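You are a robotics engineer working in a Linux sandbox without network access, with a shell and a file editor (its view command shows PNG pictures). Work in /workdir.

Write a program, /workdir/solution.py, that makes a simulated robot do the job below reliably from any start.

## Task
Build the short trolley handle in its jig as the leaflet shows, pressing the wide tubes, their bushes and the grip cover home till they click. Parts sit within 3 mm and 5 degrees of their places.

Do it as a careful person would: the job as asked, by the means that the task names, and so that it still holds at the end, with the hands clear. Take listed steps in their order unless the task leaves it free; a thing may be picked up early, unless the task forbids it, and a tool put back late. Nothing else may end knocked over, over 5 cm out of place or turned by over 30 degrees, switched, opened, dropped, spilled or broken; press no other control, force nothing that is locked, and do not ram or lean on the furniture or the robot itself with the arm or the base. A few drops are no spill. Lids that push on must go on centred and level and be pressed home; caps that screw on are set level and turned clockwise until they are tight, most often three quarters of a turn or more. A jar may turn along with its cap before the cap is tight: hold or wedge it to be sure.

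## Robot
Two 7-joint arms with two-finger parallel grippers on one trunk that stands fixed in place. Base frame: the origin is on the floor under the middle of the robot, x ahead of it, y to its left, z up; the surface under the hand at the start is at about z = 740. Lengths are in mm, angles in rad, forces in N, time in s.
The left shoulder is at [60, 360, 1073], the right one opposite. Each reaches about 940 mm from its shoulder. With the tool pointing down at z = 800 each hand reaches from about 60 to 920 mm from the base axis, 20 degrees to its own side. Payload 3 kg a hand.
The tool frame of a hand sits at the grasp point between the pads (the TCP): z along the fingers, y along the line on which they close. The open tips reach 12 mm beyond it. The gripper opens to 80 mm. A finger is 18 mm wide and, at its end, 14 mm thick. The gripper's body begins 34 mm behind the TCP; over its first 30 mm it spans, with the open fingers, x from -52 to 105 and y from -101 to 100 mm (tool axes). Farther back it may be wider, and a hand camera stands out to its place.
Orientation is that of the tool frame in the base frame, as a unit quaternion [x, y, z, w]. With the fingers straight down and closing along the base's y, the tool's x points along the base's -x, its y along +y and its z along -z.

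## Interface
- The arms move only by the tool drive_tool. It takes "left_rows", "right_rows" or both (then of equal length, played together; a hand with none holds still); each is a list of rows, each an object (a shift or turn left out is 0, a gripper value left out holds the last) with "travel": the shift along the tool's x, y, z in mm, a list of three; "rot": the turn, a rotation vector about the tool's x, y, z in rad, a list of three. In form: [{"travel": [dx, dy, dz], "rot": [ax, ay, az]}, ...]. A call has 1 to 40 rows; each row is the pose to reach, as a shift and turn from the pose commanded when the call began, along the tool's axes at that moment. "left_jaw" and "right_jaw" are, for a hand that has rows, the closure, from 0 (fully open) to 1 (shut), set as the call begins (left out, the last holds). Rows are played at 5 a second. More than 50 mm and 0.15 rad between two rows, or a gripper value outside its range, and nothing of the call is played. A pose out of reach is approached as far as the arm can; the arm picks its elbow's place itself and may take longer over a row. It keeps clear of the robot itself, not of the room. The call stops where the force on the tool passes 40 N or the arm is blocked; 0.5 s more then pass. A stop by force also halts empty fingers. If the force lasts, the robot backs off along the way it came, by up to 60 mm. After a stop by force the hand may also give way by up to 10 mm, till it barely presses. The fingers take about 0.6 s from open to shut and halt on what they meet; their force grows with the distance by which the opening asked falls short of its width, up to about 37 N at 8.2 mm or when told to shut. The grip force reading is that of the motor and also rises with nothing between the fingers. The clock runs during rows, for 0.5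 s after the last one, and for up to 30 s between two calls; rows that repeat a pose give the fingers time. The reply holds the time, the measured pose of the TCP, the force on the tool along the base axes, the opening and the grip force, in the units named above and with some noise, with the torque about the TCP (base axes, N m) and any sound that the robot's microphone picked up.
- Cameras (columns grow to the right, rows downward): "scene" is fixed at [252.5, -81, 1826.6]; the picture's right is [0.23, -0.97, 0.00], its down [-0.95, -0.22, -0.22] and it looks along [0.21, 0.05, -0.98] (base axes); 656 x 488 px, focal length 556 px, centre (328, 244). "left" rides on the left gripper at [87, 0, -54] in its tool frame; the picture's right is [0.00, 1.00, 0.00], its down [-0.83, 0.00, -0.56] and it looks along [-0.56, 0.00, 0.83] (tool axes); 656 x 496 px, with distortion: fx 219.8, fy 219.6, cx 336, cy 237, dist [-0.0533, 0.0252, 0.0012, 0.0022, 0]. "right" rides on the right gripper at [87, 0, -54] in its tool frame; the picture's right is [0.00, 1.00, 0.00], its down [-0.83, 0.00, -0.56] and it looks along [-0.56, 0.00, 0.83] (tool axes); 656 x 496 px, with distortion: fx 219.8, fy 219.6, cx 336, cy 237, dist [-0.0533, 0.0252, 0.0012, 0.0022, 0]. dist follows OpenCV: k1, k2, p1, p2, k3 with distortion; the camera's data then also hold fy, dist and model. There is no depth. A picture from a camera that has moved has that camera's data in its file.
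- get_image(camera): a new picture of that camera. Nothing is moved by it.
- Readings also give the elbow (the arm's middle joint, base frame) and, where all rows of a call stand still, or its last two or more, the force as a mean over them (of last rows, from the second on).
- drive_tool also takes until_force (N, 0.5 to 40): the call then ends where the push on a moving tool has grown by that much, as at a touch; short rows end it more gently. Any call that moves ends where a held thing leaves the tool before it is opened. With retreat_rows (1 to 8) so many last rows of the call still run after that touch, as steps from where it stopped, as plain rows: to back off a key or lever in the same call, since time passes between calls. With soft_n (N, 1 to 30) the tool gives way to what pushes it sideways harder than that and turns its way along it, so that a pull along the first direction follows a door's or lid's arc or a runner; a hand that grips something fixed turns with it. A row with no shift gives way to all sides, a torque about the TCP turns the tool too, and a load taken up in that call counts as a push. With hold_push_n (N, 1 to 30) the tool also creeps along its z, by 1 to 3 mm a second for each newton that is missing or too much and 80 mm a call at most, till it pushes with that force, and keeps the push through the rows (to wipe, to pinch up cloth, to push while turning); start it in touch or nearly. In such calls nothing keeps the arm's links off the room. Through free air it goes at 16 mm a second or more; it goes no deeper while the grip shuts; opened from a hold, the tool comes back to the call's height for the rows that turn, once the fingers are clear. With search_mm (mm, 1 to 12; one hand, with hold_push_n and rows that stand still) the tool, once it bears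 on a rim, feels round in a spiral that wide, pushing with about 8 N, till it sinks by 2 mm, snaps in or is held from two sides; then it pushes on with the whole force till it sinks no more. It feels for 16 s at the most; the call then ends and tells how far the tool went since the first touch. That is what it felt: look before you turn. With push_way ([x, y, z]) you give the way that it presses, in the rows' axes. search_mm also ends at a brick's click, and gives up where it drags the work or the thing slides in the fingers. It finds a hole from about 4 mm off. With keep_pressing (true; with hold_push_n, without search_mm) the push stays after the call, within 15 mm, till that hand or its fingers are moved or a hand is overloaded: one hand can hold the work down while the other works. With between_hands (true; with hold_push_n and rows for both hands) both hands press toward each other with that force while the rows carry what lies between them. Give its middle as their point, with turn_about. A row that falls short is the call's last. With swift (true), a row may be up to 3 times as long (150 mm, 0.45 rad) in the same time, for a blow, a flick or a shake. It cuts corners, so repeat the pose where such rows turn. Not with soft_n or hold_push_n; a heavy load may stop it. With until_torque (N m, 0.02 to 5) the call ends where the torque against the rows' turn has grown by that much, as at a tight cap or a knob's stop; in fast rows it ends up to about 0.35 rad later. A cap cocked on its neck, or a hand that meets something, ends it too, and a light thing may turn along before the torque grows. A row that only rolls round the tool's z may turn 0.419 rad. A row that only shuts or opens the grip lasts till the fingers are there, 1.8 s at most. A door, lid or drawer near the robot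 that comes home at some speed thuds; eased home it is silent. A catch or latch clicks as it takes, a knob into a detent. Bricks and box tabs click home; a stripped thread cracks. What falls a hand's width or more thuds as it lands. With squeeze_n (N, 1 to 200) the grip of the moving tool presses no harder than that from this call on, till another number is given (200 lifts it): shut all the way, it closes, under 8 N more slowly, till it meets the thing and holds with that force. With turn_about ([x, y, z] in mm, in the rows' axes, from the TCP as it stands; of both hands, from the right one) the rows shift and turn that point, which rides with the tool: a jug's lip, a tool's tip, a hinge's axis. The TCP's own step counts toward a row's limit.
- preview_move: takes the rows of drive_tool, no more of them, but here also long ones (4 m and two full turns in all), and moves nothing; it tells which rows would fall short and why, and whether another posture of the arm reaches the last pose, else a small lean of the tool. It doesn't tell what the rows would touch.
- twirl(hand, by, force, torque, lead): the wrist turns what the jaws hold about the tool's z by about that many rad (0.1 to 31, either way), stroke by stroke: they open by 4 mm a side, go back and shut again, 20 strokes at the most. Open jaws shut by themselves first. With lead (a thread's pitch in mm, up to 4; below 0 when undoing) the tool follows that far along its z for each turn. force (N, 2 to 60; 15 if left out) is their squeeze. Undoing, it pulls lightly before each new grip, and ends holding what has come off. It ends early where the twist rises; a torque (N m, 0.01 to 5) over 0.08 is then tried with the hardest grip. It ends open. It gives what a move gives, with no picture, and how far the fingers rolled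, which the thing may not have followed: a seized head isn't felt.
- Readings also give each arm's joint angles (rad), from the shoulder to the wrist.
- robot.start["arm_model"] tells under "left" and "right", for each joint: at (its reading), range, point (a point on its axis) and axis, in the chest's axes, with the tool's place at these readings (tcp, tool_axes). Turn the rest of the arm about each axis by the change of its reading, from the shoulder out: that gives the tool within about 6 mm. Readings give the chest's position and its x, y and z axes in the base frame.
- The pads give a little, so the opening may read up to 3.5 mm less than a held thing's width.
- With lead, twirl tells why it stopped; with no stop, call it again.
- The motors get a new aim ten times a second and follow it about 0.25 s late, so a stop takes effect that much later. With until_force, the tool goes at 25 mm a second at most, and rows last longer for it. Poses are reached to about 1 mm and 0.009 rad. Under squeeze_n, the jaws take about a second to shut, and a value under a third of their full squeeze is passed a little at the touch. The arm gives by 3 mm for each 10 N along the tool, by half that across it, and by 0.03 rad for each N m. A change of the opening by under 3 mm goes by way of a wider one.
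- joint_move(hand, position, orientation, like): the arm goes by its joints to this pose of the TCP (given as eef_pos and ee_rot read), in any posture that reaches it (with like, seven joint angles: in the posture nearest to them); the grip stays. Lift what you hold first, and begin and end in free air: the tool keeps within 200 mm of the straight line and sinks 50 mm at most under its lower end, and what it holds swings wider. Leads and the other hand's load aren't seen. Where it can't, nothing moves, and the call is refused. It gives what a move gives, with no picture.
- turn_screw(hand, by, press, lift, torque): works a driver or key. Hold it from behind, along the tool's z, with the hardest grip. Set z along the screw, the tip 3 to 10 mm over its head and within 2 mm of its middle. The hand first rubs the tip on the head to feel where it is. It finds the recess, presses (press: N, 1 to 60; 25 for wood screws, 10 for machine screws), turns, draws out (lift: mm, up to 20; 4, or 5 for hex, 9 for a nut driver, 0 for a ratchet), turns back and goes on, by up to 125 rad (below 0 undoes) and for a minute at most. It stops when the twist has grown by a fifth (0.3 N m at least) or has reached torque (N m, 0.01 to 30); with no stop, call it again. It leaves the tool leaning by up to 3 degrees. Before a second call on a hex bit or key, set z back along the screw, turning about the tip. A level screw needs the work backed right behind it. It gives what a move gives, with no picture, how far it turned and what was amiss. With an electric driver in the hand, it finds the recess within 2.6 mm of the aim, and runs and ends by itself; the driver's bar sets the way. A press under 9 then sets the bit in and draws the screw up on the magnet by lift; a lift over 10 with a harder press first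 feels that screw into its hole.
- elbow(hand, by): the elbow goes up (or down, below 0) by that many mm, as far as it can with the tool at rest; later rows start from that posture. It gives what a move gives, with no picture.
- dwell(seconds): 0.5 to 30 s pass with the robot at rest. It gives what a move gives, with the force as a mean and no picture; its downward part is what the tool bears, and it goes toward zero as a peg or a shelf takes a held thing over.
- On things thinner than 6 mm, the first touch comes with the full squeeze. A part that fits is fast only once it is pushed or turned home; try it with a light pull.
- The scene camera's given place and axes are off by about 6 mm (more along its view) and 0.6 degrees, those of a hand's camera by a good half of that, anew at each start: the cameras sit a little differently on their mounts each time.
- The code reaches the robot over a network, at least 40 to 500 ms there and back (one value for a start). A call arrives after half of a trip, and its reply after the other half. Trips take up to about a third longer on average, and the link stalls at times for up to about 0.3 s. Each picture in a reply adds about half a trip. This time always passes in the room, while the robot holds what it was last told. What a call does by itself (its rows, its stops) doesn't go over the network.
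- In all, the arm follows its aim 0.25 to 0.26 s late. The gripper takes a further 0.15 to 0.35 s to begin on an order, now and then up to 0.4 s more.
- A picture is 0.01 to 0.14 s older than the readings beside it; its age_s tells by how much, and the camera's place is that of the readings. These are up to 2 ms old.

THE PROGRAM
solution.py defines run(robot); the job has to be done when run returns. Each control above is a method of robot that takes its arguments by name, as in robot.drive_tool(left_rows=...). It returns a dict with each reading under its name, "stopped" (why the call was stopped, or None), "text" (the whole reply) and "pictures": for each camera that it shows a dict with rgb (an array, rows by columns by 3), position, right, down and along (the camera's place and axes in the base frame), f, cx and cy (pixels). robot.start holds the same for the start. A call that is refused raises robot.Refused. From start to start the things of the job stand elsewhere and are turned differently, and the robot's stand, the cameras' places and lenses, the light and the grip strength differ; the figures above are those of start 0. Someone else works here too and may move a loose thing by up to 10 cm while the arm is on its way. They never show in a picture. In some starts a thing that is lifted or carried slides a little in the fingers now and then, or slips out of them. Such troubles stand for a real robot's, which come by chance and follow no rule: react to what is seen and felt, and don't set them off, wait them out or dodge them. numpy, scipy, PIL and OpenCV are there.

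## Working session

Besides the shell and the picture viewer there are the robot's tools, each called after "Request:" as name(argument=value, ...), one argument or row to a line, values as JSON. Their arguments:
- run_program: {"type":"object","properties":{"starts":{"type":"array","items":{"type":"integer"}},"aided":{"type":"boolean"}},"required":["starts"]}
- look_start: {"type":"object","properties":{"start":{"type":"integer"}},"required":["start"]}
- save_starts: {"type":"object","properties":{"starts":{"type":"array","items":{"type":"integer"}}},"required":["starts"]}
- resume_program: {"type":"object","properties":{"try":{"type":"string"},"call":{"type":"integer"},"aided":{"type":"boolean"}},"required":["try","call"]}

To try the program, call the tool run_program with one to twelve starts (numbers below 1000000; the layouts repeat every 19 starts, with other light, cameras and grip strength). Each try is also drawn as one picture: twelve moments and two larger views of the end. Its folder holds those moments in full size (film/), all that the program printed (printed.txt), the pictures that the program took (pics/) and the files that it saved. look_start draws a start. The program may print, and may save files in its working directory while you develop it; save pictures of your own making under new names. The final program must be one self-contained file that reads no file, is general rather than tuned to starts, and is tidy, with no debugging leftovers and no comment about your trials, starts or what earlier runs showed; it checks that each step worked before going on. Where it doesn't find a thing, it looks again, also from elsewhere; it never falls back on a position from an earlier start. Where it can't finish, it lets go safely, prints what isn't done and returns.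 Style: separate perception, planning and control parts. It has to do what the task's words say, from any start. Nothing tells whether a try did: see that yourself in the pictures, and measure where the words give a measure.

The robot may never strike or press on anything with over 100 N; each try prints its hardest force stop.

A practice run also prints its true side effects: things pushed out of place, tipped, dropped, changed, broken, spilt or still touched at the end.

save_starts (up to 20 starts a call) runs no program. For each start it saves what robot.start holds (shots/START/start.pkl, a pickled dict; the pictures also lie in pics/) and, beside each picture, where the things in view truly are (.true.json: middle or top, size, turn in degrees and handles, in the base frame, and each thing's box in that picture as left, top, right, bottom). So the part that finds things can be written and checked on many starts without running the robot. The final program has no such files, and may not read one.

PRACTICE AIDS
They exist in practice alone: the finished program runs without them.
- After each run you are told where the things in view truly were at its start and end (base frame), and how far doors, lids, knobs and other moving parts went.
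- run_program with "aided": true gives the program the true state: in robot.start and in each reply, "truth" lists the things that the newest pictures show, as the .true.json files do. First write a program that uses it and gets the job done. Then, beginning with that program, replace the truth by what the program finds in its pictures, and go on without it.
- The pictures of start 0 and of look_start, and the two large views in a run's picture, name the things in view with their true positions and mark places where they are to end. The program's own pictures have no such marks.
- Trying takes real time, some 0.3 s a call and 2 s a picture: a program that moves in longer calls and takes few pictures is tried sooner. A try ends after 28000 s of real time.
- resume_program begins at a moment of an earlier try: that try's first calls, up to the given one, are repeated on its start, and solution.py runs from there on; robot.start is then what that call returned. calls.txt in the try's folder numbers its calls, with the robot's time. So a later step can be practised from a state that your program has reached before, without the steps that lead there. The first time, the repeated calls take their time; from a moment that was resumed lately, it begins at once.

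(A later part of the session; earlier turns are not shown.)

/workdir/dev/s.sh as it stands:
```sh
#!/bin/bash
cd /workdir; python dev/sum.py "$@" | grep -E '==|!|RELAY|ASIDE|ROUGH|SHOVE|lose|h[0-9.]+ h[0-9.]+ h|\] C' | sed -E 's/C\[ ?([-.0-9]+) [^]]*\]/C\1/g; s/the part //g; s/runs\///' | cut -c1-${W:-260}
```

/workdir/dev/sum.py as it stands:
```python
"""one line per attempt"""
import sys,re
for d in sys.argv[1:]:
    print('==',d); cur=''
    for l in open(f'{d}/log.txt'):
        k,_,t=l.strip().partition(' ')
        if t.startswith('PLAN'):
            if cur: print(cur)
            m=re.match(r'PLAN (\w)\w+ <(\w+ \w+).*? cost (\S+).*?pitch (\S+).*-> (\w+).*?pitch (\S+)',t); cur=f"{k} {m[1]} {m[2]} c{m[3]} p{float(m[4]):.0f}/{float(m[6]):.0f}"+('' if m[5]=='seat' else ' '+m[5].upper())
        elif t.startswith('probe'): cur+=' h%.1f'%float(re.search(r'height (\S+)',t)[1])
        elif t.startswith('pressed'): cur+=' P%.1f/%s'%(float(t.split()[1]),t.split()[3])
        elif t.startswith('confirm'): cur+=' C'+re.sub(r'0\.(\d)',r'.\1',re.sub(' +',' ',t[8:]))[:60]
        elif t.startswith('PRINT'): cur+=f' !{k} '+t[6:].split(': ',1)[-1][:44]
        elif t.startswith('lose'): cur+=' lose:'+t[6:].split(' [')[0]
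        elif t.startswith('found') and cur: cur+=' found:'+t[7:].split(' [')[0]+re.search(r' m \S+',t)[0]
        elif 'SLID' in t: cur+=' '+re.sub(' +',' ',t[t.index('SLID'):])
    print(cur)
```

```bash
cd /workdir; bash dev/s.sh runs/041*; grep -v '^\S* *\(left\|right\)' runs/041_start309/log.txt | cut -c1-260 | sed -n 1,140p
```

```text
== 041_start306
60 l foot bracket c4.04 p-6/-6 h-0.1 P-0.1/0 C.85 !88 LAY [1. 0. 0.]
88 r wide tube c3.53 p45/-45 ASIDE found:wide tube m 0.86
146 r wide tube c4.25 p-45/45 ASIDE found:wide tube m 0.72
233 l guide bush c0.38 p-0/-0 lose:guide bush !235 is not where it was found:guide bush m 0.78
251 l guide bush c0.38 p-0/-0 h6.5 h6.4 h7.0 h7.3 h6.4 h7.4 h6.7 h6.4 h7.6 h-0.2 P-0.2/1 C.75 !317 LAY [ 0. -1.  0.]
317 r narrow tube c5.48 p35/-50 ASIDE SLID [-1.9 1.8 -0. ] found:narrow tube m 0.68
387 r narrow tube c6.35 p-45/45 !399 slipped out of the fingers found:narrow tube m 0.66
468 l grip shell c1.29 p-0/-0 h-0.3 P-0.1/0 C.81 !491 LAY [ 0. -1.  0.]
491 r return spring c9.29 p24/-50 ASIDE SLID [-3.3 3.2 -0. ] !507 has slid in the fingers
507 r return spring c2.71 p-50/24 h6.3 h6.3 h6.4 h6.5 h6.5 h6.2 h6.4 h7.2 h7.1 h7.2 h7.1 h1.2 P1.2/0 C.47
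573 l return spring c2.76 p-0/-0 h-0.6 P-0.6/0 C.56 !595 LAY [ 0. -1.  0.]
595 r push rod c5.60 p35/-45 ASIDE SLID [-2. 2.3 0. ] found:push rod m 0.86
657 r push rod c2.64 p-0/53 RELAY
720 l grip cover c0.33 p-0/-0 h0.5 P-0.5/1 C.87 !748 The handle is built.
== 041_start309
57 l button bar c2.56 p-0/-0 ASIDE found:button bar m 0.75
90 l foot bracket c2.29 p-6/-6 !105 slipped out of the fingers found:foot bracket m 0.70
121 l foot bracket c2.28 p-6/-6 h0.3 P0.3/0 C.78 !144 LAY [ 0. -1.  0.]
144 r wide tube c3.88 p45/-45 ASIDE found:wide tube m 0.78
202 r wide tube c5.31 p-45/45 ASIDE !214 slipped out of the fingers found:wide tube m 0.79 lose:wide tube !270 is not to be found, or not to be go found:wide tube m 0.74 lose:wide tube !286 is not to be found, or not to be go found:wide tube m 0.81 lose:wide t
== 041_start310
60 l foot bracket c2.29 p-0/-0 h0.1 P0.1/0 C.8 !85 LAY [ 0. -1.  0.]
85 l wide tube c7.74 p35/-50 ASIDE found:wide tube m 0.90
166 l guide bush c0.14 p-0/-0 lose:guide bush !172 is not where it was found:guide bush m 0.75
223 l guide bush c1.15 p6/6 h0.1 P0.1/1 C.77 !251 LAY [ 0. -1.  0.]
251 l narrow tube c6.31 p35/-50 ASIDE found:narrow tube m 0.80
316 l narrow tube c8.38 p-0/-0 ROUGH !324 lies otherwise than it seemed
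324 l narrow tube c8.45 p6/5 ROUGH found:narrow tube m 0.71
359 l narrow tube c7.40 p-45/45 ASIDE found:narrow tube m 0.56
444 l grip shell c0.60 p-0/-0 h-0.1 P-0.1/0 C.82 !468 LAY [ 0. -1.  0.]
468 r return spring c10.48 p-45/25 ASIDE !474 a pose was out of reach
495 r return spring c5.33 p-24/-24 ASIDE found:return spring m 0.64
529 l return spring c2.01 p-0/-0 SLID [0. 4.2 0. ] !545 has slid in the fingers
545 l return spring c0.01 p0/-0 h-1.9 P-1.9/0 C.56 !556 LAY [ 0. -1.  0.]
556 r push rod c5.51 p45/-35 ASIDE found:push rod m 0.81
616 r push rod c2.68 p0/53 RELAY
681 l grip cover c0.30 p6/6 h1.2 P-0.0/1 C.86 !707 The handle is built.
== 041_start311
181 l guide bush c0.45 p-0/-0 h-0.1 P-0.0/1 C.65 !206 LAY [ 0. -1.  0.]
206 r narrow tube c6.50 p35/-50 ASIDE SLID [-1.4 1.4 0. ] found:narrow tube m 0.74
315 l grip shell c0.31 p-0/-0 h-0.1 P0.2/0 C.75 !337 LAY [ 0. -1.  0.]
337 r return spring c9.45 p-45/25 ASIDE found:return spring m 0.64
394 r return spring c7.76 p13/51 RELAY
420 l return spring c0.21 p-0/-0 SLID [-0. 2.1 0. ] h-0.5 P-0.5/0 C.31 !430 LAY [ 0. -1.  0.]
430 r push rod c5.64 p45/-35 ASIDE found:push rod m 0.85
488 r push rod c2.68 p0/53 RELAY
548 l grip cover c6.73 p-0/-0 h1.1 P-0.2/1 C.69 !573 The handle is built.
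== 041_start312
58 r foot bracket c2.73 p-0/-0 !76 slipped out of the fingers C.8 !96 LAY [1. 0. 0.]
96 r wide tube c2.37 p45/-45 ASIDE !110 slipped out of the fingers found:wide tube m 0.81
153 r wide tube c4.14 p-45/45 ASIDE found:wide tube m 0.63
239 l guide bush c0.69 p-0/-0 h-0.6 P-0.6/1 C.72 !264 LAY [-1.  0.  0.]
264 r narrow tube c3.84 p45/-45 ASIDE found:narrow tube m 0.62
327 r narrow tube c5.65 p-45/45 ASIDE found:narrow tube m 0.56
417 l grip shell c0.56 p-0/-0 h0.2 P0.1/0 C.77 !442 LAY [ 0. -1.  0.]
442 r return spring c9.36 p24/-50 ASIDE found:return spring m 0.55
502 r return spring c8.57 p13/51 RELAY
533 l return spring c0.20 p0/-0 h-0.4 P-0.4/0 C.54 !545 LAY [ 0. -1.  0.]
545 r push rod c5.42 p45/-35 ASIDE SLID [-1.6 2.5 0. ] !562 has slid in the fingers
562 r push rod c9.35 p-35/-40 ASIDE found:push rod m 0.88
607 r push rod c2.69 p-0/53 RELAY
668 l grip cover c18.77 p6/6 SHOVE lose:grip cover found:grip cover m 0.75
694 l grip cover c0.69 p-0/0 h0.6 P-0.8/1 C.85 !723 The handle is built.
   1    . 2s r 8 T([ 680.8 -600.5 1129.8] yaw 0.0 pitch -0.1 roll 0.1) e [ 0.8 -0.5 -0.2] F [ 1.   0.3 -0.5] w 79.80   
   2    . 4s l 5 T([ 600.    99.5 1032.6] yaw -20.2 pitch -9.9 roll -0.0) e [ 0.  -0.5  0.2] F [-0.8  0.9 -1. ] w 80.00   
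   3    . look left
   3 jig <jig [593.6  -2.9 747.2] yaw 95.9 m 0.31 [0.23 0.01 0.4 ]>
   4    . 9s l 13 T([ 577.8  -32.  1076.1] yaw 59.8 pitch -0.0 roll 0.2) e [-0.6  0.1 -0.1] F [-0.8  0.1  0.5] w 80.00   
   5    . look left
   6    . 12s l 10 T([ 572.3  168.5 1039.1] yaw -0.1 pitch 0.2 roll 0.2) e [0.2 0.  0.2] F [ 0.3 -0.6 -0.2] w 80.00   
   7    . look left
   8    . 16s l 11 T([ 470.6 -137.6 1034.2] yaw -59.9 pitch -15.0 roll 0.2) e [0.2 0.4 0.1] F [ 0.7 -0.5  0.1] w 80.00   
   9    . look left
  10    . 20s l 11 T([ 609.7   26.5 1076. ] yaw -120.0 pitch 0.1 roll -0.1) e [ 1.   0.2 -0.2] F [ 0.9 -0.4  1.1] w 80.00   
  11    . look left
  12    . 23s l 4 T([ 614.9  116.1 1033.6] yaw -119.8 pitch -14.8 roll 0.1) e [-0.1 -0.1 -0.5] F [ 0.2 -0.1  0. ] w 80.00   
  13    . look left
  14    . 28s l 17 T([ 688.1  -63.5 1037.8] yaw -30.1 pitch -0.1 roll -0.1) e [-0.4 -0.1 -0.8] F [-0.5  0.3 -1. ] w 80.00   
  15    . look left
  16    . 31s l 7 T([ 642.8  154.1 1039.2] yaw 0.0 pitch -0.2 roll 0.1) e [-0.   1.2  0.6] F [-0.4 -0.4 -0.1] w 80.00   
  17    . look left
  18    . 34s l 10 T([ 729.7  485.1 1038.5] yaw -30.1 pitch -0.0 roll 0.1) e [-1.  -1.1 -0.4] F [ 1.  -0.5  1.1] w 80.00   
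  19    . look left
  20    . 39s l 15 T([ 822.8  259.9 1039.9] yaw -119.7 pitch -0.1 roll -0.1) e [ 0.1 -0.1  1. ] F [ 1.   0.2 -0.7] w 80.00   
  21    . look left
  22    . 45s l 19 T([ 679.8  600.9 1129.3] yaw 0.2 pitch 0.2 roll -0.2) e [-0.2  0.9 -0.7] F [0.3 0.2 0.6] w 80.00   
  23    . 49s r 16 T([ 563.1   15.1 1074.3] yaw -29.9 pitch 0.1 roll -0.2) e [-1.5  1.9 -1.7] F [0.1 0.2 0.1] w 79.80   
  24    . look right
  25    . 52s r 10 T([ 661.8 -164.6 1039.9] yaw 30.0 pitch -0.1 roll 0.3) e [-0.2 -1.2  1.5] F [-0.7  0.4 -0.1] w 79.80   
  26    . look right
  27    . 56s r 11 T([ 421.1   52.4 1034.8] yaw 90.0 pitch -15.1 roll -0.2) e [-0.2  0.7  0.3] F [-0.9  0.8 -0.5] w 79.80   
  28    . look right
  29    . 60s r 11 T([ 623.8  -19.4 1076.7] yaw 149.7 pitch 0.1 roll 0.1) e [ 1.3 -0.4  0.7] F [-0.3  0.2  0.6] w 79.80   
  30    . look right
  31    . 62s r 5 T([ 747.3  -56.3 1072. ] yaw 150.1 pitch -14.9 roll 0.1) e [-0.5 -0.4 -1.4] F [ 0.7  0.8 -0.7] w 79.80   
  32    . look right
  33    . 67s r 15 T([ 634.3  -15.9 1038.9] yaw 60.0 pitch 0.0 roll 0.0) e [ 0.8 -0.4  0.1] F [-0.3  0.   0.5] w 79.80   
  34    . look right
  35    . 70s r 7 T([ 624.8 -156.2 1033.8] yaw 29.9 pitch -14.9 roll -0.1) e [ 0.1  0.2 -0.7] F [-0.1 -0.3  0.1] w 79.80   
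  36    . look right
  37    . 74s r 10 T([ 731.7 -493.3 1040.4] yaw 30.3 pitch 0.1 roll 0.2) e [-0.3  0.1  2. ] F [0.6 1.1 0.6] w 79.80   
  38    . look right
  39    . 78s r 15 T([ 823.6 -264.7 1037.7] yaw 120.0 pitch -0.0 roll 0.0) e [-0.5 -0.2 -0.7] F [ 0.9 -0.1  0.2] w 79.80   
  40    . look right
  40 cal <jig [584.5   0.4 747.2] yaw -90.2 m 0.51 [0.49 0.01 0.54]> [ 0.55 -2.12  2.2  -0.05  0.23  0.22] [ 4.68  0.39  0.01 -0.52 -0.5   0.1 ]
  40     ? <tube stand [ 676.5 -269.2  754.8] yaw 87.7 m 0.66 [0.9  0.03 0.45]>
  40 stand <tube stand [ 676.7 -269.2  754.8] yaw -92.3 m 0.82 [0.95 0.   0.69]> <narrow tube [ 706.3 -275.   807.9] yaw -92.3 up [-0.01  0.    1.  ] free m 0.60 [0.66 0.02 0.57]> <narrow tube [ 646.6 -272.9  807.9] yaw -92.4 up [-0.01  0.    1.  ] free m 0.61
  40     ? <spring stand [ 545.4 -351.3  748. ] yaw 90.1 m 0.71 [0.82 0.   0.59]>
  40     polish <button bar [ 564.4 -134.6  749.5] yaw -6.4 m 0.67 [0.66 0.02 0.71]> <button bar [ 561.  -134.1  749.5] yaw -3.2 up [-0.  0. -1.] m 0.35 [0.52 0.18 0.37]> <button bar [ 562.2 -136.7  747. ] yaw 173.3 up [ 0. -1.  0.] m 0.25 [0.53 0.3  0.26]>
  40     ? <button bar [ 564.4 -134.6  749.5] yaw -6.4 m 0.67 [0.66 0.02 0.71]>
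  40 found <button bar [ 564.4 -134.6  749.5] yaw -6.4 m 0.67 [0.66 0.02 0.71]>
  40     polish <foot bracket [465.9 190.4 756.8] yaw -98.8 m 0.75 [0.83 0.   0.68]> <foot bracket [469.3 191.8 759.8] yaw 81.3 up [ 0. -1.  0.] m 0.46 [0.81 0.29 0.4 ]> <foot bracket [466.9 183.4 756.8] yaw -98.8 up [-0.  0. -1.] m 0.44 [0.68 0.12 0.32]>
  40     polish <foot bracket [621.2 251.1 756.8] yaw -94.3 m 0.61 [0.91 0.05 0.36]> <foot bracket [620.4 252.2 756.8] yaw -94.2 up [-0.  0. -1.] m 0.57 [0.82 0.05 0.37]> <foot bracket [620.5 252.2 759.8] yaw -94.5 up [ 0. -1.  0.] m 0.45 [0.87 0.28 0.3 ]>
  40     ? <foot bracket [465.9 190.4 756.8] yaw -98.8 m 0.75 [0.83 0.   0.68]>
  40 found <foot bracket [465.9 190.4 756.8] yaw -98.8 m 0.75 [0.83 0.   0.68]>
  40     polish <grip shell [618.4 243.5 761.9] yaw 85.7 m 0.62 [0.92 0.24 0.56]> <grip shell [617.5 243.2 761.9] yaw 85.6 up [-0.  0. -1.] m 0.55 [0.89 0.2  0.42]> <grip shell [615.7 245.9 756.9] yaw 84.1 up [ 0. -1.  0.] m 0.41 [0.93 0.4  0.29]>
  40     ? <grip shell [618.4 243.5 761.9] yaw 85.7 m 0.62 [0.92 0.24 0.56]>
  40 found <grip shell [618.4 243.5 761.9] yaw 85.7 m 0.62 [0.92 0.24 0.56]>
  40     polish <top bezel [557.9 299.  746. ] yaw 90.7 m 0.76 [0.94 0.01 0.58]> <top bezel [557.4 299.  745.9] yaw 91.1 up [-0.  0. -1.] m 0.72 [0.94 0.   0.51]>
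  40     ? <top bezel [557.9 299.  746. ] yaw 90.7 m 0.76 [0.94 0.01 0.58]>
  40 found <top bezel [557.9 299.  746. ] yaw 90.7 m 0.76 [0.94 0.01 0.58]>
  40     polish <grip cover [804.4 302.  749.2] yaw 29.2 m 0.72 [0.77 0.02 0.7 ]> <grip cover [804.2 302.2 749.2] yaw 29.0 up [-0.  0. -1.] m 0.54 [0.75 0.09 0.42]>
  40     ? <grip cover [804.4 302.  749.2] yaw 29.2 m 0.72 [0.77 0.02 0.7 ]>
  40 found <grip cover [804.4 302.  749.2] yaw 29.2 m 0.72 [0.77 0.02 0.7 ]>
  40     polish <wide tube [ 440.8 -292.1  780. ] yaw 40.7 m 0.70 [0.78 0.04 0.66]> <wide tube [ 441.5 -291.2  780. ] yaw 40.7 m 0.70 [0.77 0.04 0.66]> <wide tube [ 441.5 -291.2  780. ] yaw 40.6 m 0.69 [0.77 0.04 0.66]>
  40     polish <wide tube [ 785.9 -356.2  780. ] yaw -7.4 m 0.71 [0.8  0.04 0.65]> <wide tube [ 785.9 -356.2  780. ] yaw 172.2 m 0.71 [0.8  0.04 0.64]> <wide tube [ 785.9 -356.2  780. ] yaw -7.7 m 0.70 [0.8  0.04 0.64]>
  40     ? <wide tube [ 785.9 -356.2  780. ] yaw -7.4 m 0.71 [0.8  0.04 0.65]>
  40 found <wide tube [ 785.9 -356.2  780. ] yaw -7.4 m 0.71 [0.8  0.04 0.65]>
  40     polish <wide tube [ 440.8 -292.2  780. ] yaw 40.7 m 0.70 [0.78 0.05 0.66]> <wide tube [ 441.5 -291.2  780. ] yaw 40.7 m 0.70 [0.77 0.04 0.66]> <wide tube [ 441.5 -291.2  780. ] yaw -139.4 m 0.70 [0.77 0.04 0.66]>
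  40     ? <wide tube [ 440.8 -292.2  780. ] yaw 40.7 m 0.70 [0.78 0.05 0.66]>
  40 found <wide tube [ 440.8 -292.2  780. ] yaw 40.7 m 0.70 [0.78 0.05 0.66]>
  40     polish <guide bush [ 463.6 -216.2  750.9] yaw -109.1 m 0.71 [0.78 0.04 0.68]> <guide bush [ 463.5 -216.4  750.9] yaw 67.8 m 0.70 [0.78 0.03 0.66]> <guide bush [ 463.2 -217.   750.9] yaw -98.4 m 0.63 [0.77 0.04 0.53]>
  40     polish <guide bush [ 610.9 -419.2  750.9] yaw -54.7 m 0.66 [0.73 0.02 0.62]> <guide bush [ 611.4 -418.6  750.9] yaw -48.0 m 0.60 [0.66 0.03 0.58]> <guide bush [ 611.  -420.8  750.9] yaw 107.9 m 0.57 [0.7  0.06 0.5 ]>
  40     polish <guide bush [ 610.9 -419.2  750.9] yaw 125.2 m 0.66 [0.72 0.02 0.62]> <guide bush [ 611.7 -418.5  750.9] yaw 130.1 m 0.61 [0.66 0.03 0.58]> <guide bush [ 611.1 -421.   750.9] yaw -73.9 m 0.57 [0.72 0.07 0.49]>
  40     ? <guide bush [ 463.6 -216.2  750.9] yaw -109.1 m 0.71 [0.78 0.04 0.68]>
  40 found <guide bush [ 463.6 -216.2  750.9] yaw -109.1 m 0.71 [0.78 0.04 0.68]>
  40     polish <guide bush [ 610.9 -419.2  750.9] yaw -54.7 m 0.66 [0.73 0.02 0.62]> <guide bush [ 611.1 -418.6  750.9] yaw -46.1 m 0.60 [0.66 0.03 0.56]> <guide bush [ 611.1 -420.3  750.9] yaw 109.9 m 0.59 [0.71 0.05 0.51]>
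  40     ? <guide bush [ 610.9 -419.2  750.9] yaw -54.7 m 0.66 [0.73 0.02 0.62]>
  40 found <guide bush [ 610.9 -419.2  750.9] yaw -54.7 m 0.66 [0.73 0.02 0.62]>
  40     polish <return spring [ 789.1 -261.3  751. ] yaw -178.3 m 0.73 [0.9  0.   0.56]> <return spring [ 793.6 -262.9  746. ] yaw 64.1 up [ 0. -1.  0.] m 0.39 [0.51 0.04 0.31]> <return spring [ 793.9 -262.9  746. ] yaw -98.0 up [ 0. -1.  0.] m 0.38 [0.49 0.0
  40     polish <return spring [ 529.9 -262.2  751. ] yaw 133.2 m 0.66 [0.88 0.   0.45]> <return spring [ 527.5 -265.4  746. ] yaw -13.7 up [ 0. -1.  0.] m 0.42 [0.59 0.04 0.3 ]> <return spring [ 530.2 -260.5  746. ] yaw -27.1 up [ 0. -1.  0.] m 0.34 [0.49 0.0
  40     ? <return spring [ 789.1 -261.3  751. ] yaw -178.3 m 0.73 [0.9  0.   0.56]>
  40 found <return spring [ 789.1 -261.3  751. ] yaw -178.3 m 0.73 [0.9  0.   0.56]>
  40     polish <return spring [ 529.9 -262.2  751. ] yaw 135.1 m 0.66 [0.88 0.   0.44]> <return spring [ 527.5 -265.4  746. ] yaw -13.7 up [ 0. -1.  0.] m 0.42 [0.59 0.04 0.3 ]> <return spring [ 530.2 -260.5  746. ] yaw -27.1 up [ 0. -1.  0.] m 0.34 [0.49 0.0
  40     ? <return spring [ 529.9 -262.2  751. ] yaw 135.1 m 0.66 [0.88 0.   0.44]>
  40 found <return spring [ 529.9 -262.2  751. ] yaw 135.1 m 0.66 [0.88 0.   0.44]>
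  41    . 112s r 13 T([585.4  84.4 831.1] yaw 149.9 pitch -0.1 roll -0.0) e [ 0.8 -0.  -0.8] F [ 0.4 -0.1  0.4] w 79.80   
  42    . look right
  43    . 116s r 11 T([658.2  14.4 840.6] yaw 90.0 pitch 17.8 roll -0.1) e [ 0.9  0.2 -0.2] F [-0.1  0.1 -0.4] w 79.80   
  44    . look right
  45    . 119s r 5 T([517.8  44.  830.2] yaw 90.0 pitch -0.1 roll -0.1) e [-1.3  1.  -1. ] F [-0.7  0.8 -0.7] w 79.80   
  46    . look right
  47    . 124s r 15 T([627.   65.5 832.5] yaw -0.0 pitch 0.0 roll -0.2) e [-0.1 -0.4  1.3] F [ 0.  -0.6 -0.3] w 79.80   
  48    . look right
  49    . 129s r 19 T([ 681.5 -601.5 1129.7] yaw 0.1 pitch 0.1 roll -0.2) e [ 1.5 -1.5 -0.3] F [ 0.5  0.2 -0.6] w 79.80   
  50    . 134s l 19 T([587.1 -85.3 833.9] yaw -29.8 pitch 0.1 roll 0.0) e [-0.2 -1.6 -1. ] F [-0.2  0.1 -0.2] w 80.00   
  51    . look left
  52    . 137s l 5 T([657.9  37.2 836.8] yaw -30.0 pitch 0.1 roll -0.1) e [1.6 1.1 1.1] F [-0.5  0.4  0.4] w 80.00   
  53    . look left
  54    . 142s l 19 T([548.3 -17.3 849.9] yaw -150.2 pitch -0.1 roll -0.1) e [-0.7 -0.  -0.4] F [-0.8  0.  -0.3] w 80.00   
  55    . look left
  56    . 146s l 10 T([512.4 -35.3 835.8] yaw 150.0 pitch 0.1 roll -0.1) e [-0.4 -0.1  0.1] F [ 0.7 -0.7  0.5] w 80.00   
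  57    . look left
  57 cal <jig [584.9  -0.2 747.2] yaw -90.1 m 0.51 [0.49 0.01 0.54]> [ 2.74 -0.16  1.65  0.19 -0.06  0.14] [ 0.42  3.88 -0.71 -0.06  0.03  0.34]
  57 MOUNTS [[[-0.000756, -0.828987, -0.559267, 86.609749], [0.999999, -0.001403, 0.000728, 3.644998], [-0.001388, -0.559266, 0.828987, -51.048108], [0.0, 0.0, 0.0, 1.0]], [[-0.002771, -0.826277, -0.563257, 84.495267], [0.999985, -0.004986, 0.002395, 0.320642]
  57 rescue <button bar [ 564.  -134.9  749.5] yaw -6.6 m 0.67 [0.66 0.02 0.71]> 30.00 2.56
  57 PLAN left <button bar [ 564.  -134.9  749.5] yaw -6.6 m 0.67 [0.66 0.02 0.71]> cost 2.56 w 13.60 29.60 T([ 571.7 -135.8  763.2] yaw -6.6 pitch -0.0 roll 0.0) -> aside T([732.7 428.1 763.2] yaw -30.0 pitch -0.0 roll 0.0) None
  58    . 158s l 10 T([490.2 -78.5 862.2] yaw -150.0 pitch 0.2 roll -0.1) e [-0.  -0.2  0.3] F [-0.1  0.  -0.4] w 80.00   
  59    . look left
  59 update <button bar [ 564.1 -134.7  749.5] yaw -6.4 m 0.74 [0.65 0.   0.83]> moved [0.11 0.24 0.  ] last 0.74 [0.65 0.   0.83] 0
  60    . 161s l 1 T([490.1 -78.5 862.1] yaw -150.1 pitch 0.2 roll -0.1) e [-0.1 -0.1  0. ] F [ 0.2  0.  -0.2] w 29.90 {'left_jaw': 0.63}  
  61    . 165s l 18 T([ 560.2 -127.2  800.4] yaw -26.8 pitch 0.2 roll 0.1) e [0.  0.2 0.1] F [0.5 0.7 0.7] w 29.90   
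  62    . 167s l 4 T([ 571.7 -135.7  790.5] yaw -6.4 pitch 0.1 roll -0.1) e [-0.1 -0.2  0.5] F [-1.1 -0.1 -0.7] w 29.90   
  63    . 168s l 2 T([ 571.7 -135.6  782.6] yaw -6.5 pitch 0.1 roll -0.1) e [-0.1 -0.1 -0.4] F [ 0.3  0.1 -0.3] w 29.90 {'until_force': 6}  
  64    . look left
  64 update <button bar [ 564.1 -134.6  749.5] yaw -6.5 m 0.73 [0.68 0.02 0.81]> moved [-0.01  0.08  0.  ] last 0.72 [0.69 0.03 0.78] 0
  65    . 170s l 2 T([ 571.8 -135.8  776.3] yaw -6.5 pitch 0.1 roll -0.1) e [-0.  -0.3 -0.7] F [-0.8  0.1  0.6] w 29.90   
  66    . 172s l 5 T([ 571.8 -135.8  764.1] yaw -6.5 pitch 0.1 roll -0.1) e [-0.  -0.3  0.9] F [-0.2 -1.3  0.1] w 29.90 {'until_force': 5}  
  67    . 174s l 1 T([ 571.8 -135.8  764. ] yaw -6.5 pitch 0.1 roll -0.1) e [-0.  -0.2  0.5] F [ 0.2  0.1 -0. ] w 13.20 {'left_jaw': 1.0}  
  68    . look left
  68 GRIP button bar left [[-1.0, 0.0, 0.00211, 7.79454], [0.0, 1.0, -0.0, -0.0], [-0.00211, 0.0, -1.0, 24.1], [0.0, 0.0, 0.0, 1.0]]
  69    . 177s l 6 T([ 571.3 -135.6  787.2] yaw -6.5 pitch 0.1 roll -0.1) e [-0.5  0.1 -0.5] F [-0.1  0.7  0.3] w 13.20 {'until_force': 15}  
  70    . 183s l 26 T([732.8 429.  892.3] yaw -30.0 pitch -0.1 roll 0.2) e [0.  0.9 0.2] F [-0.3  0.6  0.5] w 13.20   
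  71    . look left
  71 grasp 1.29  [-0.  0. -0.]
  72    . 190s l 26 T([732.1 427.6 770. ] yaw -30.0 pitch -0.1 roll 0.2) e [-0.7 -0.5  0.9] F [ 0.3 -0.2 -0.1] w 13.20 {'until_force': 3}  
  73    . 192s l 9 T([732.9 427.5 764.1] yaw -30.0 pitch -0.0 roll 0.1) e [ 0.1 -0.6  5. ] F [0.5 0.3 0.8] w 13.20 {'until_force': 3} stopped in row 7 (left hand): TOUCHch 
  74    . 194s l 1 T([732.9 427.5 764.1] yaw -30.0 pitch -0.0 roll 0.1) e [0. 0. 0.] F [-0.  -0.1  0.2] w 22.20 {'left_jaw': 0.72}  
  75    . 197s l 10 T([737.4 306.3 930.6] yaw 0.2 pitch -0.0 roll -0.1) e [-0.1 -0.3  0.7] F [0.4 0.2 0. ] w 22.20   
  76    . look left
  77    . 200s l 7 T([669.4 459.9 945.8] yaw -30.1 pitch 18.0 roll 0.1) e [ 0.4  0.  -0.9] F [ 0.  -0.2  0. ] w 22.20   
  78    . look left
  79    . 203s l 7 T([832.6 480.1 930.6] yaw -60.1 pitch -0.4 roll -0.1) e [-0.7  0.2  0.4] F [ 0.1  0.1 -0.9] w 22.20   
  80    . look left
  81    . 207s l 15 T([775.3 324.4 930.5] yaw -149.9 pitch -0.1 roll -0.2) e [0.7 0.1 0.3] F [0.4 0.  0.4] w 22.20   
  82    . look left
  82     ? <button bar [726.2 431.2 748.8] yaw -30.0 up [-0.    0.01  1.  ] free m 0.76 [0.73 0.   0.79]>
  83    . 210s l 3 T([747.3 339.  886.9] yaw -149.7 pitch -0.1 roll -0.2) e [-0.5  0.5 -0.4] F [ 0.1  0.4 -0.2] w 22.20   
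  84    . look left
  85    . 216s l 19 T([796.  495.3 886.9] yaw -29.9 pitch -0.1 roll 0.1) e [ 0.3 -1.1 -0.4] F [ 0.1  0.1 -0.7] w 22.20   
  86    . look left
  87    . 219s l 6 T([699.9 333.  888.3] yaw -30.0 pitch -0.1 roll 0.2) e [-0.7  1.2  1.2] F [0.3 0.3 0.3] w 22.20   
  88    . look left
```

```bash
cd /workdir; awk '$1>=195 && $1<=290' runs/041_start309/log.txt | grep -v 'look \|polish' | cut -c1-230 | head -90
```

```text
 195    . 450s r 2 T([584.8 -68.9 847.4] yaw 89.8 pitch -12.9 roll 0.1) e [-0.1 -0.1  0. ] F [-0.2 -0.7 -0.3] w 19.50   
 196    . 454s r 14 T([585.  -68.9 825.8] yaw 89.9 pitch -12.9 roll 0.1) e [ 0.2 -0.   2.9] F [-0.1  0.6 -1.4] w 19.50 {'until_force': 3, 'soft_n': 2} stopped in row 14 (right hand): TOUCH {'heard': 'snap'}
 196 probe [0. 0.] height 0.40 at [ 0.15 -0.07] clicks 1
 197    . 456s r 8 T([585.4 -69.  825.3] yaw 89.9 pitch -12.9 roll 0.1) e [ 0.4 -0.1  7.9] F [0.1 0.1 0.3] w 19.60 {'until_force': 12} stopped in row 6 (right hand): TOUCHc 
 197 pressed -0.10 clicks 1
 198    . 458s r 1 T([585.4 -69.  825.3] yaw 89.9 pitch -12.9 roll 0.1) e [0. 0. 0.] F [-0.1 -0.   0.1] w 28.80 {'right_jaw': 0.64}  
 199    . 459s r 3 T([585.9 -69.6 878.4] yaw 89.9 pitch -12.9 roll 0.1) e [ 0.5 -0.6 -0.3] F [-0.2  0.2  0. ] w 28.80   
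 201    . 463s r 12 T([581.2  11.9 897.4] yaw 30.0 pitch -0.1 roll 0.0) e [-0.6  0.1  0.3] F [0.3 1.1 0.4] w 28.80   
 202 confirm [0.75 0.56 0.54 0.52 0.52 0.49 0.46 0.46]
 202 frame T([585.4  -0.  740. ] yaw -90.0 pitch 0.0 roll 0.0)
 202 options 5.50 5.30 10.60
 202 PLAN right <wide tube [ 718.1 -479.6  749.9] yaw 179.8 up [ 0. -1.  0.] m 0.78 [0.98 0.21 0.79]> cost 5.31 w 27.70 43.70 T([ 718.  -497.9  756.8] yaw -90.2 pitch -45.0 roll 0.0) -> aside T([ 714.5 -486.   798.3] yaw 60.0 pitc
 203    . 472s r 19 T([ 787.6 -534.4  856.9] yaw 30.1 pitch -0.1 roll 0.0) e [-0.1  0.8 -0.6] F [-0.2 -0.7 -1. ] w 28.80   
 204 update <wide tube [ 717.8 -480.2  749.9] yaw 179.8 up [ 0. -1.  0.] m 0.86 [0.95 0.07 0.83]> moved [-0.3  -0.63  0.  ] last 0.86 [0.95 0.07 0.83] 2
 205    . 474s r 1 T([ 787.6 -534.2  857.2] yaw 30.1 pitch -0.1 roll 0.0) e [-0.   0.3  0.2] F [-0.2  0.2 -0.1] w 43.60 {'right_jaw': 0.45}  
 206    . 480s r 26 T([ 718.7 -500.   794. ] yaw -90.4 pitch -45.0 roll -0.2) e [ 1.  -1.5  0.4] F [-0.5  0.   0.1] w 43.60   
 207    . 481s r 3 T([ 717.4 -498.7  783.1] yaw -90.2 pitch -44.9 roll -0.2) e [-0.3 -0.2 -0.7] F [ 0.1  1.5 -0.4] w 43.60 {'until_force': 6}  
 208 update <wide tube [ 717.8 -480.   749.9] yaw 179.8 up [ 0. -1.  0.] m 0.78 [0.98 0.26 0.84]> moved [0.01 0.17 0.  ] last 0.68 [0.96 0.42 0.81] 2
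 209    . 484s r 2 T([ 717.7 -497.9  778.5] yaw -90.2 pitch -44.9 roll -0.2) e [-0.   0.4  0.7] F [-0.1 -0.1  0.2] w 43.60   
 210    . 486s r 7 T([ 717.6 -498.3  757.3] yaw -90.2 pitch -44.9 roll -0.2) e [-0.1  0.   0.5] F [0.7 0.1 0.6] w 43.60 {'until_force': 5}  
 211    . 488s r 1 T([ 717.6 -498.3  757.4] yaw -90.2 pitch -44.9 roll -0.2) e [-0.1  0.   0.4] F [ 0.1  0.  -0. ] w 27.90 {'right_jaw': 1.0}  
 212 GRIP wide tube right [[-0.0, -1.0, -0.0, 0.0], [-0.70583, -0.0, 0.70838, -7.4], [-0.70838, -0.0, -0.70583, 58.26034], [0.0, 0.0, 0.0, 1.0]]
 213    . 490s r 6 T([ 717.6 -498.1  781.4] yaw -90.2 pitch -44.9 roll -0.2) e [-0.1  0.2  0.3] F [-0.1  0.2  0.3] w 27.90 {'until_force': 15}  
 214    . 495s r 25 T([ 716.2 -493.   928.8] yaw -18.1 pitch -2.9 roll 36.1) e [ 1.2 -4.1 -0.3] F [ 0.2 -0.5 -0.1] w 0.10  stopped in row 19 (right hand): the held thing left the tool; the comm {'heard': 'thud, thud'}
 214 PRINT wide tube: the part slipped out of the fingers
 215    . 499s r 14 T([ 819.8 -427.1  926. ] yaw -60.3 pitch -0.1 roll 0.4) e [0.4 0.7 0.1] F [ 0.5  0.5 -0.8] w 0.10   
 217    . 503s r 10 T([ 710.9 -482.3  952. ] yaw -0.1 pitch 0.3 roll 0.1) e [-0.5 -0.7  0.5] F [ 0.  -0.2  0.2] w 0.10   
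 219    . 506s r 10 T([ 819.9 -534.9  923.7] yaw 59.6 pitch 0.0 roll 0.0) e [-1.4 -0.4 -1.1] F [0.2 0.3 0.3] w 0.10   
 221    . 511s r 15 T([ 767.4 -369.3  925.9] yaw 150.1 pitch 0.3 roll -0.2) e [1.6 1.1 1.1] F [-0.1 -0.6  0.7] w 0.10   
 222     ? <wide tube [ 936.2 -552.5  780. ] yaw 150.8 m 0.03 [0.27 0.31 0.16]>
 222     ? <wide tube [ 936.1 -552.5  780. ] yaw 150.5 m 0.03 [0.27 0.31 0.16]>
 222     ? <wide tube [ 938.3 -550.3  780. ] yaw 122.8 m 0.05 [0.26 0.3  0.19]>
 223    . 526s r 18 T([ 695.  -558.9 1093. ] yaw 26.9 pitch 0.3 roll 0.2) e [-0.8 -0.8  0.1] F [ 0.3  0.  -1.1] w 0.10   
 224    . 528s r 5 T([ 679.7 -599.9 1129.4] yaw -0.1 pitch 0.1 roll 0.2) e [-0.3  0.1 -0.6] F [ 0.3  0.9 -0.3] w 0.10   
 225    . 532s l 19 T([671.9 -27.8 998.1] yaw -119.9 pitch 0.1 roll -0.1) e [ 0.2 -0.8  0.4] F [-0.3 -0.1  1.3] w 49.50   
 227    . 536s l 8 T([386.5 -17.8 991.5] yaw -89.8 pitch -15.0 roll -0.1) e [ 1.  -0.6  0.8] F [-1.3 -0.6  0.1] w 49.50   
 229    . 539s l 11 T([608.5 171.6 996.7] yaw -29.8 pitch 0.2 roll 0.1) e [ 0.5  0.2 -1. ] F [ 0.4 -0.1  0.2] w 49.50   
 231    . 543s l 10 T([ 526.3   28.5 1031.1] yaw 30.1 pitch -0.2 roll 0.2) e [-1.2  0.4  0.8] F [ 0.4 -0.7  0. ] w 49.50   
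 233    . 546s l 5 T([ 653.3   64.  1010.9] yaw 30.0 pitch 17.9 roll -0.0) e [ 0.8 -0.8 -0.1] F [-0.4  1.3  0.7] w 49.50   
 235    . 550s l 15 T([ 727.9  134.6 1030.8] yaw -60.0 pitch 0.1 roll -0.1) e [-0.5  1.1  0.5] F [-0.1  0.1 -0.4] w 49.50   
 237    . 554s l 11 T([668.2 215.5 990.6] yaw -0.1 pitch -15.1 roll -0.2) e [-0.   0.3 -0.1] F [0.  0.5 0.4] w 49.50   
 239    . 558s l 8 T([678.  500.6 998.5] yaw -30.3 pitch 0.1 roll 0.0) e [ 0.  -0.8  0.8] F [ 0.8 -0.3 -0.7] w 49.50   
 241    . 562s l 15 T([741.9 303.2 996.6] yaw -119.7 pitch -0.1 roll -0.1) e [ 0.2  0.2 -1.1] F [ 0.6  0.4 -0.4] w 49.50   
 243    . 568s l 19 T([ 680.7  599.7 1129.4] yaw -0.0 pitch 0.2 roll 0.0) e [ 0.7 -0.3 -0.6] F [ 0.3 -0.8  0.7] w 49.50   
 244    . 572s r 18 T([ 582.3  -83.6 1044.5] yaw 122.9 pitch -0.1 roll 0.1) e [0.7 0.  0.1] F [0.6 0.1 0.2] w 0.10   
 245    . 574s r 5 T([ 559.9   31.7 1025.5] yaw 149.9 pitch 0.3 roll -0.1) e [0.1 0.6 0. ] F [0.7 0.4 0.5] w 0.10   
 247    . 578s r 11 T([390.4  94.7 988.2] yaw 90.0 pitch -15.0 roll 0.0) e [-0.5  0.7  0.4] F [ 0.2 -0.4 -0.3] w 0.10   
 249    . 582s r 11 T([608.3 -98.5 991.3] yaw 29.8 pitch -0.1 roll 0.0) e [ 1.1 -1.  -0.7] F [-0.2 -0.6 -0.7] w 0.10   
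 251    . 585s r 10 T([ 521.1   49.4 1024.4] yaw -30.1 pitch -0.1 roll -0.1) e [-0.3 -0.2 -1.1] F [-0.4 -0.1 -0.1] w 0.10   
 253    . 588s r 5 T([ 646.9   12.7 1005. ] yaw -30.1 pitch 17.9 roll -0.2) e [-1.   0.7 -0.3] F [ 0.   0.3 -0.2] w 0.10   
 255    . 593s r 15 T([ 731.9  -58.8 1027. ] yaw 60.3 pitch 0.0 roll 0.0) e [0.5 0.1 1.5] F [-0.6  0.2  1. ] w 0.10   
 257    . 596s r 9 T([ 737.8 -376.2  992. ] yaw 60.1 pitch 0.0 roll 0.0) e [ 0.6 -0.4 -0. ] F [-0.1 -0.2 -0.1] w 0.10   
 259    . 600s r 9 T([ 474.9 -223.2  993.5] yaw 60.1 pitch -0.1 roll -0.1) e [-0.9  0.7  0. ] F [-0.1  0.4  0. ] w 0.10   
 261    . 604s r 11 T([ 665.2 -140.3  988.2] yaw 0.1 pitch -15.1 roll -0.1) e [ 0.9 -0.3  0.4] F [ 0.7 -0.6 -0.4] w 0.10   
 262     ? <wide tube [ 964.7 -559.7  749.9] yaw -2.1 up [ 0. -1.  0.] m 0.82 [0.89 0.02 0.76]>
 263    . 611s r 14 T([ 872.3 -594.4  884.8] yaw -60.0 pitch 18.1 roll -0.0) e [-0.1 -2.4  0.6] F [-0.3 -0.1  0.1] w 0.10   
 265    . 615s r 10 T([ 909.3 -434.   936.9] yaw 0.0 pitch 18.3 roll -0.1) e [-0.8  1.7  0.2] F [-0.3  0.5  0.1] w 0.10   
 267    . 618s r 6 T([ 903.7 -487.2  886. ] yaw 29.9 pitch 18.3 roll 0.1) e [1.5 0.  0.8] F [ 0.   0.1 -0.6] w 0.10   
 269    . 623s r 12 T([ 839.9 -503.5  935.5] yaw 89.8 pitch -14.9 roll 0.1) e [-0.8  0.2 -0.8] F [-1.1  0.   0.6] w 0.10   
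 270 review <wide tube [ 964.7 -559.7  749.9] yaw -2.1 up [ 0. -1.  0.] m 0.82 [0.89 0.02 0.76]> -> <wide tube [ 965.5 -560.1  749.9] yaw -2.3 up [ 0. -1.  0.] m 0.79 [0.97 0.21 0.81]> <wide tube [ 965.5 -560.1  749.9] yaw -2.3 up
 270 found <wide tube [ 965.5 -560.1  749.9] yaw -2.3 up [ 0. -1.  0.] m 0.79 [0.97 0.21 0.81]>
 270 options None None None
 270 lose <wide tube [ 965.5 -560.1  749.9] yaw -2.3 up [ 0. -1.  0.] m 0.79 [0.97 0.21 0.81]> [ 965.5  -560.09  749.9 ]
 270 PRINT wide tube: the part is not to be found, or not to be got at
 271    . 641s r 15 T([ 910.1 -438.   915.4] yaw 179.8 pitch -15.2 roll -0.0) e [ 0.  -0.1 -1.1] F [ 0.2 -0.2 -0.8] w 0.10   
 273    . 646s r 15 T([ 845.4 -503.9  917.1] yaw 90.0 pitch -14.9 roll 0.1) e [-0.4 -0.2 -0.3] F [ 0.2  0.3 -0.7] w 0.10   
 275    . 651s r 19 T([ 862.2 -641.3  918.5] yaw -30.2 pitch 18.1 roll 0.2) e [ 0.8 -0.2  0.3] F [-0.1  0.8  0.6] w 0.10   
 277    . 655s r 10 T([ 842.9 -509.6  918. ] yaw -89.9 pitch 18.0 roll 0.1) e [-0.4  0.9 -0.2] F [-0.6 -0.3  0. ] w 0.10   
 278     ? <wide tube [ 965.2 -560.5  749.9] yaw -2.1 up [ 0. -1.  0.] m 0.82 [0.97 0.13 0.78]>
 279    . 657s r 2 T([ 838.6 -505.7  935.8] yaw -90.0 pitch 18.0 roll 0.2) e [ 0.  -0.   0.4] F [0.4 0.  0.4] w 0.10   
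 281    . 661s r 6 T([ 873.3 -592.9  883.6] yaw -60.0 pitch 18.1 roll -0.3) e [ 0.4 -0.  -0.6] F [-0.1  0.  -0.5] w 0.10   
 283    . 663s r 15 T([ 879.2 -566.6  884.8] yaw -37.5 pitch 12.2 roll -0.7) e [-23.5 -78.5  -0.4] F [-0.1  0.5 -0.5] w 0.10   {'right hand out of reach,': 'row 4 (row 4: the arm is stretched; short by 5.0 mm and 0.052 rad)'}
 284    . 666s r 9 T([ 679.7 -598.1 1131.9] yaw 0.2 pitch 0.1 roll -0.2) e [-0.3  1.9  1.9] F [-0.2 -0.2  0. ] w 0.10   
 285    . 671s r 19 T([ 828.5 -574.7  934.2] yaw 120.3 pitch -15.0 roll 0.0) e [-1.3 -0.7 -2.1] F [ 0.2 -0.3  0.7] w 0.10   
 286 review <wide tube [ 965.2 -560.5  749.9] yaw -2.1 up [ 0. -1.  0.] m 0.82 [0.97 0.13 0.78]> -> <wide tube [ 965.  -560.1  749.9] yaw -2.2 up [ 0. -1.  0.] m 0.74 [0.97 0.21 0.72]> <wide tube [ 965.  -560.1  749.9] yaw -2.2 up
 286 found <wide tube [ 965.  -560.1  749.9] yaw -2.2 up [ 0. -1.  0.] m 0.74 [0.97 0.21 0.72]>
 286 options None None None
 286 lose <wide tube [ 965.  -560.1  749.9] yaw -2.2 up [ 0. -1.  0.] m 0.74 [0.97 0.21 0.72]> [ 964.98 -560.08  749.9 ]
 286 PRINT wide tube: the part is not to be found, or not to be got at
 287    . 688s r 10 T([ 910.  -438.2  915.9] yaw -179.9 pitch -14.8 roll 0.2) e [ 0.5 -0.3 -0.6] F [ 0.2 -0.1  0. ] w 0.10   
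 289    . 691s r 10 T([ 833.4 -571.4  917.9] yaw 120.1 pitch -14.8 roll 0.1) e [ 0.3 -0.3  0.5] F [-0.5  0.   0.4] w 0.10   
```

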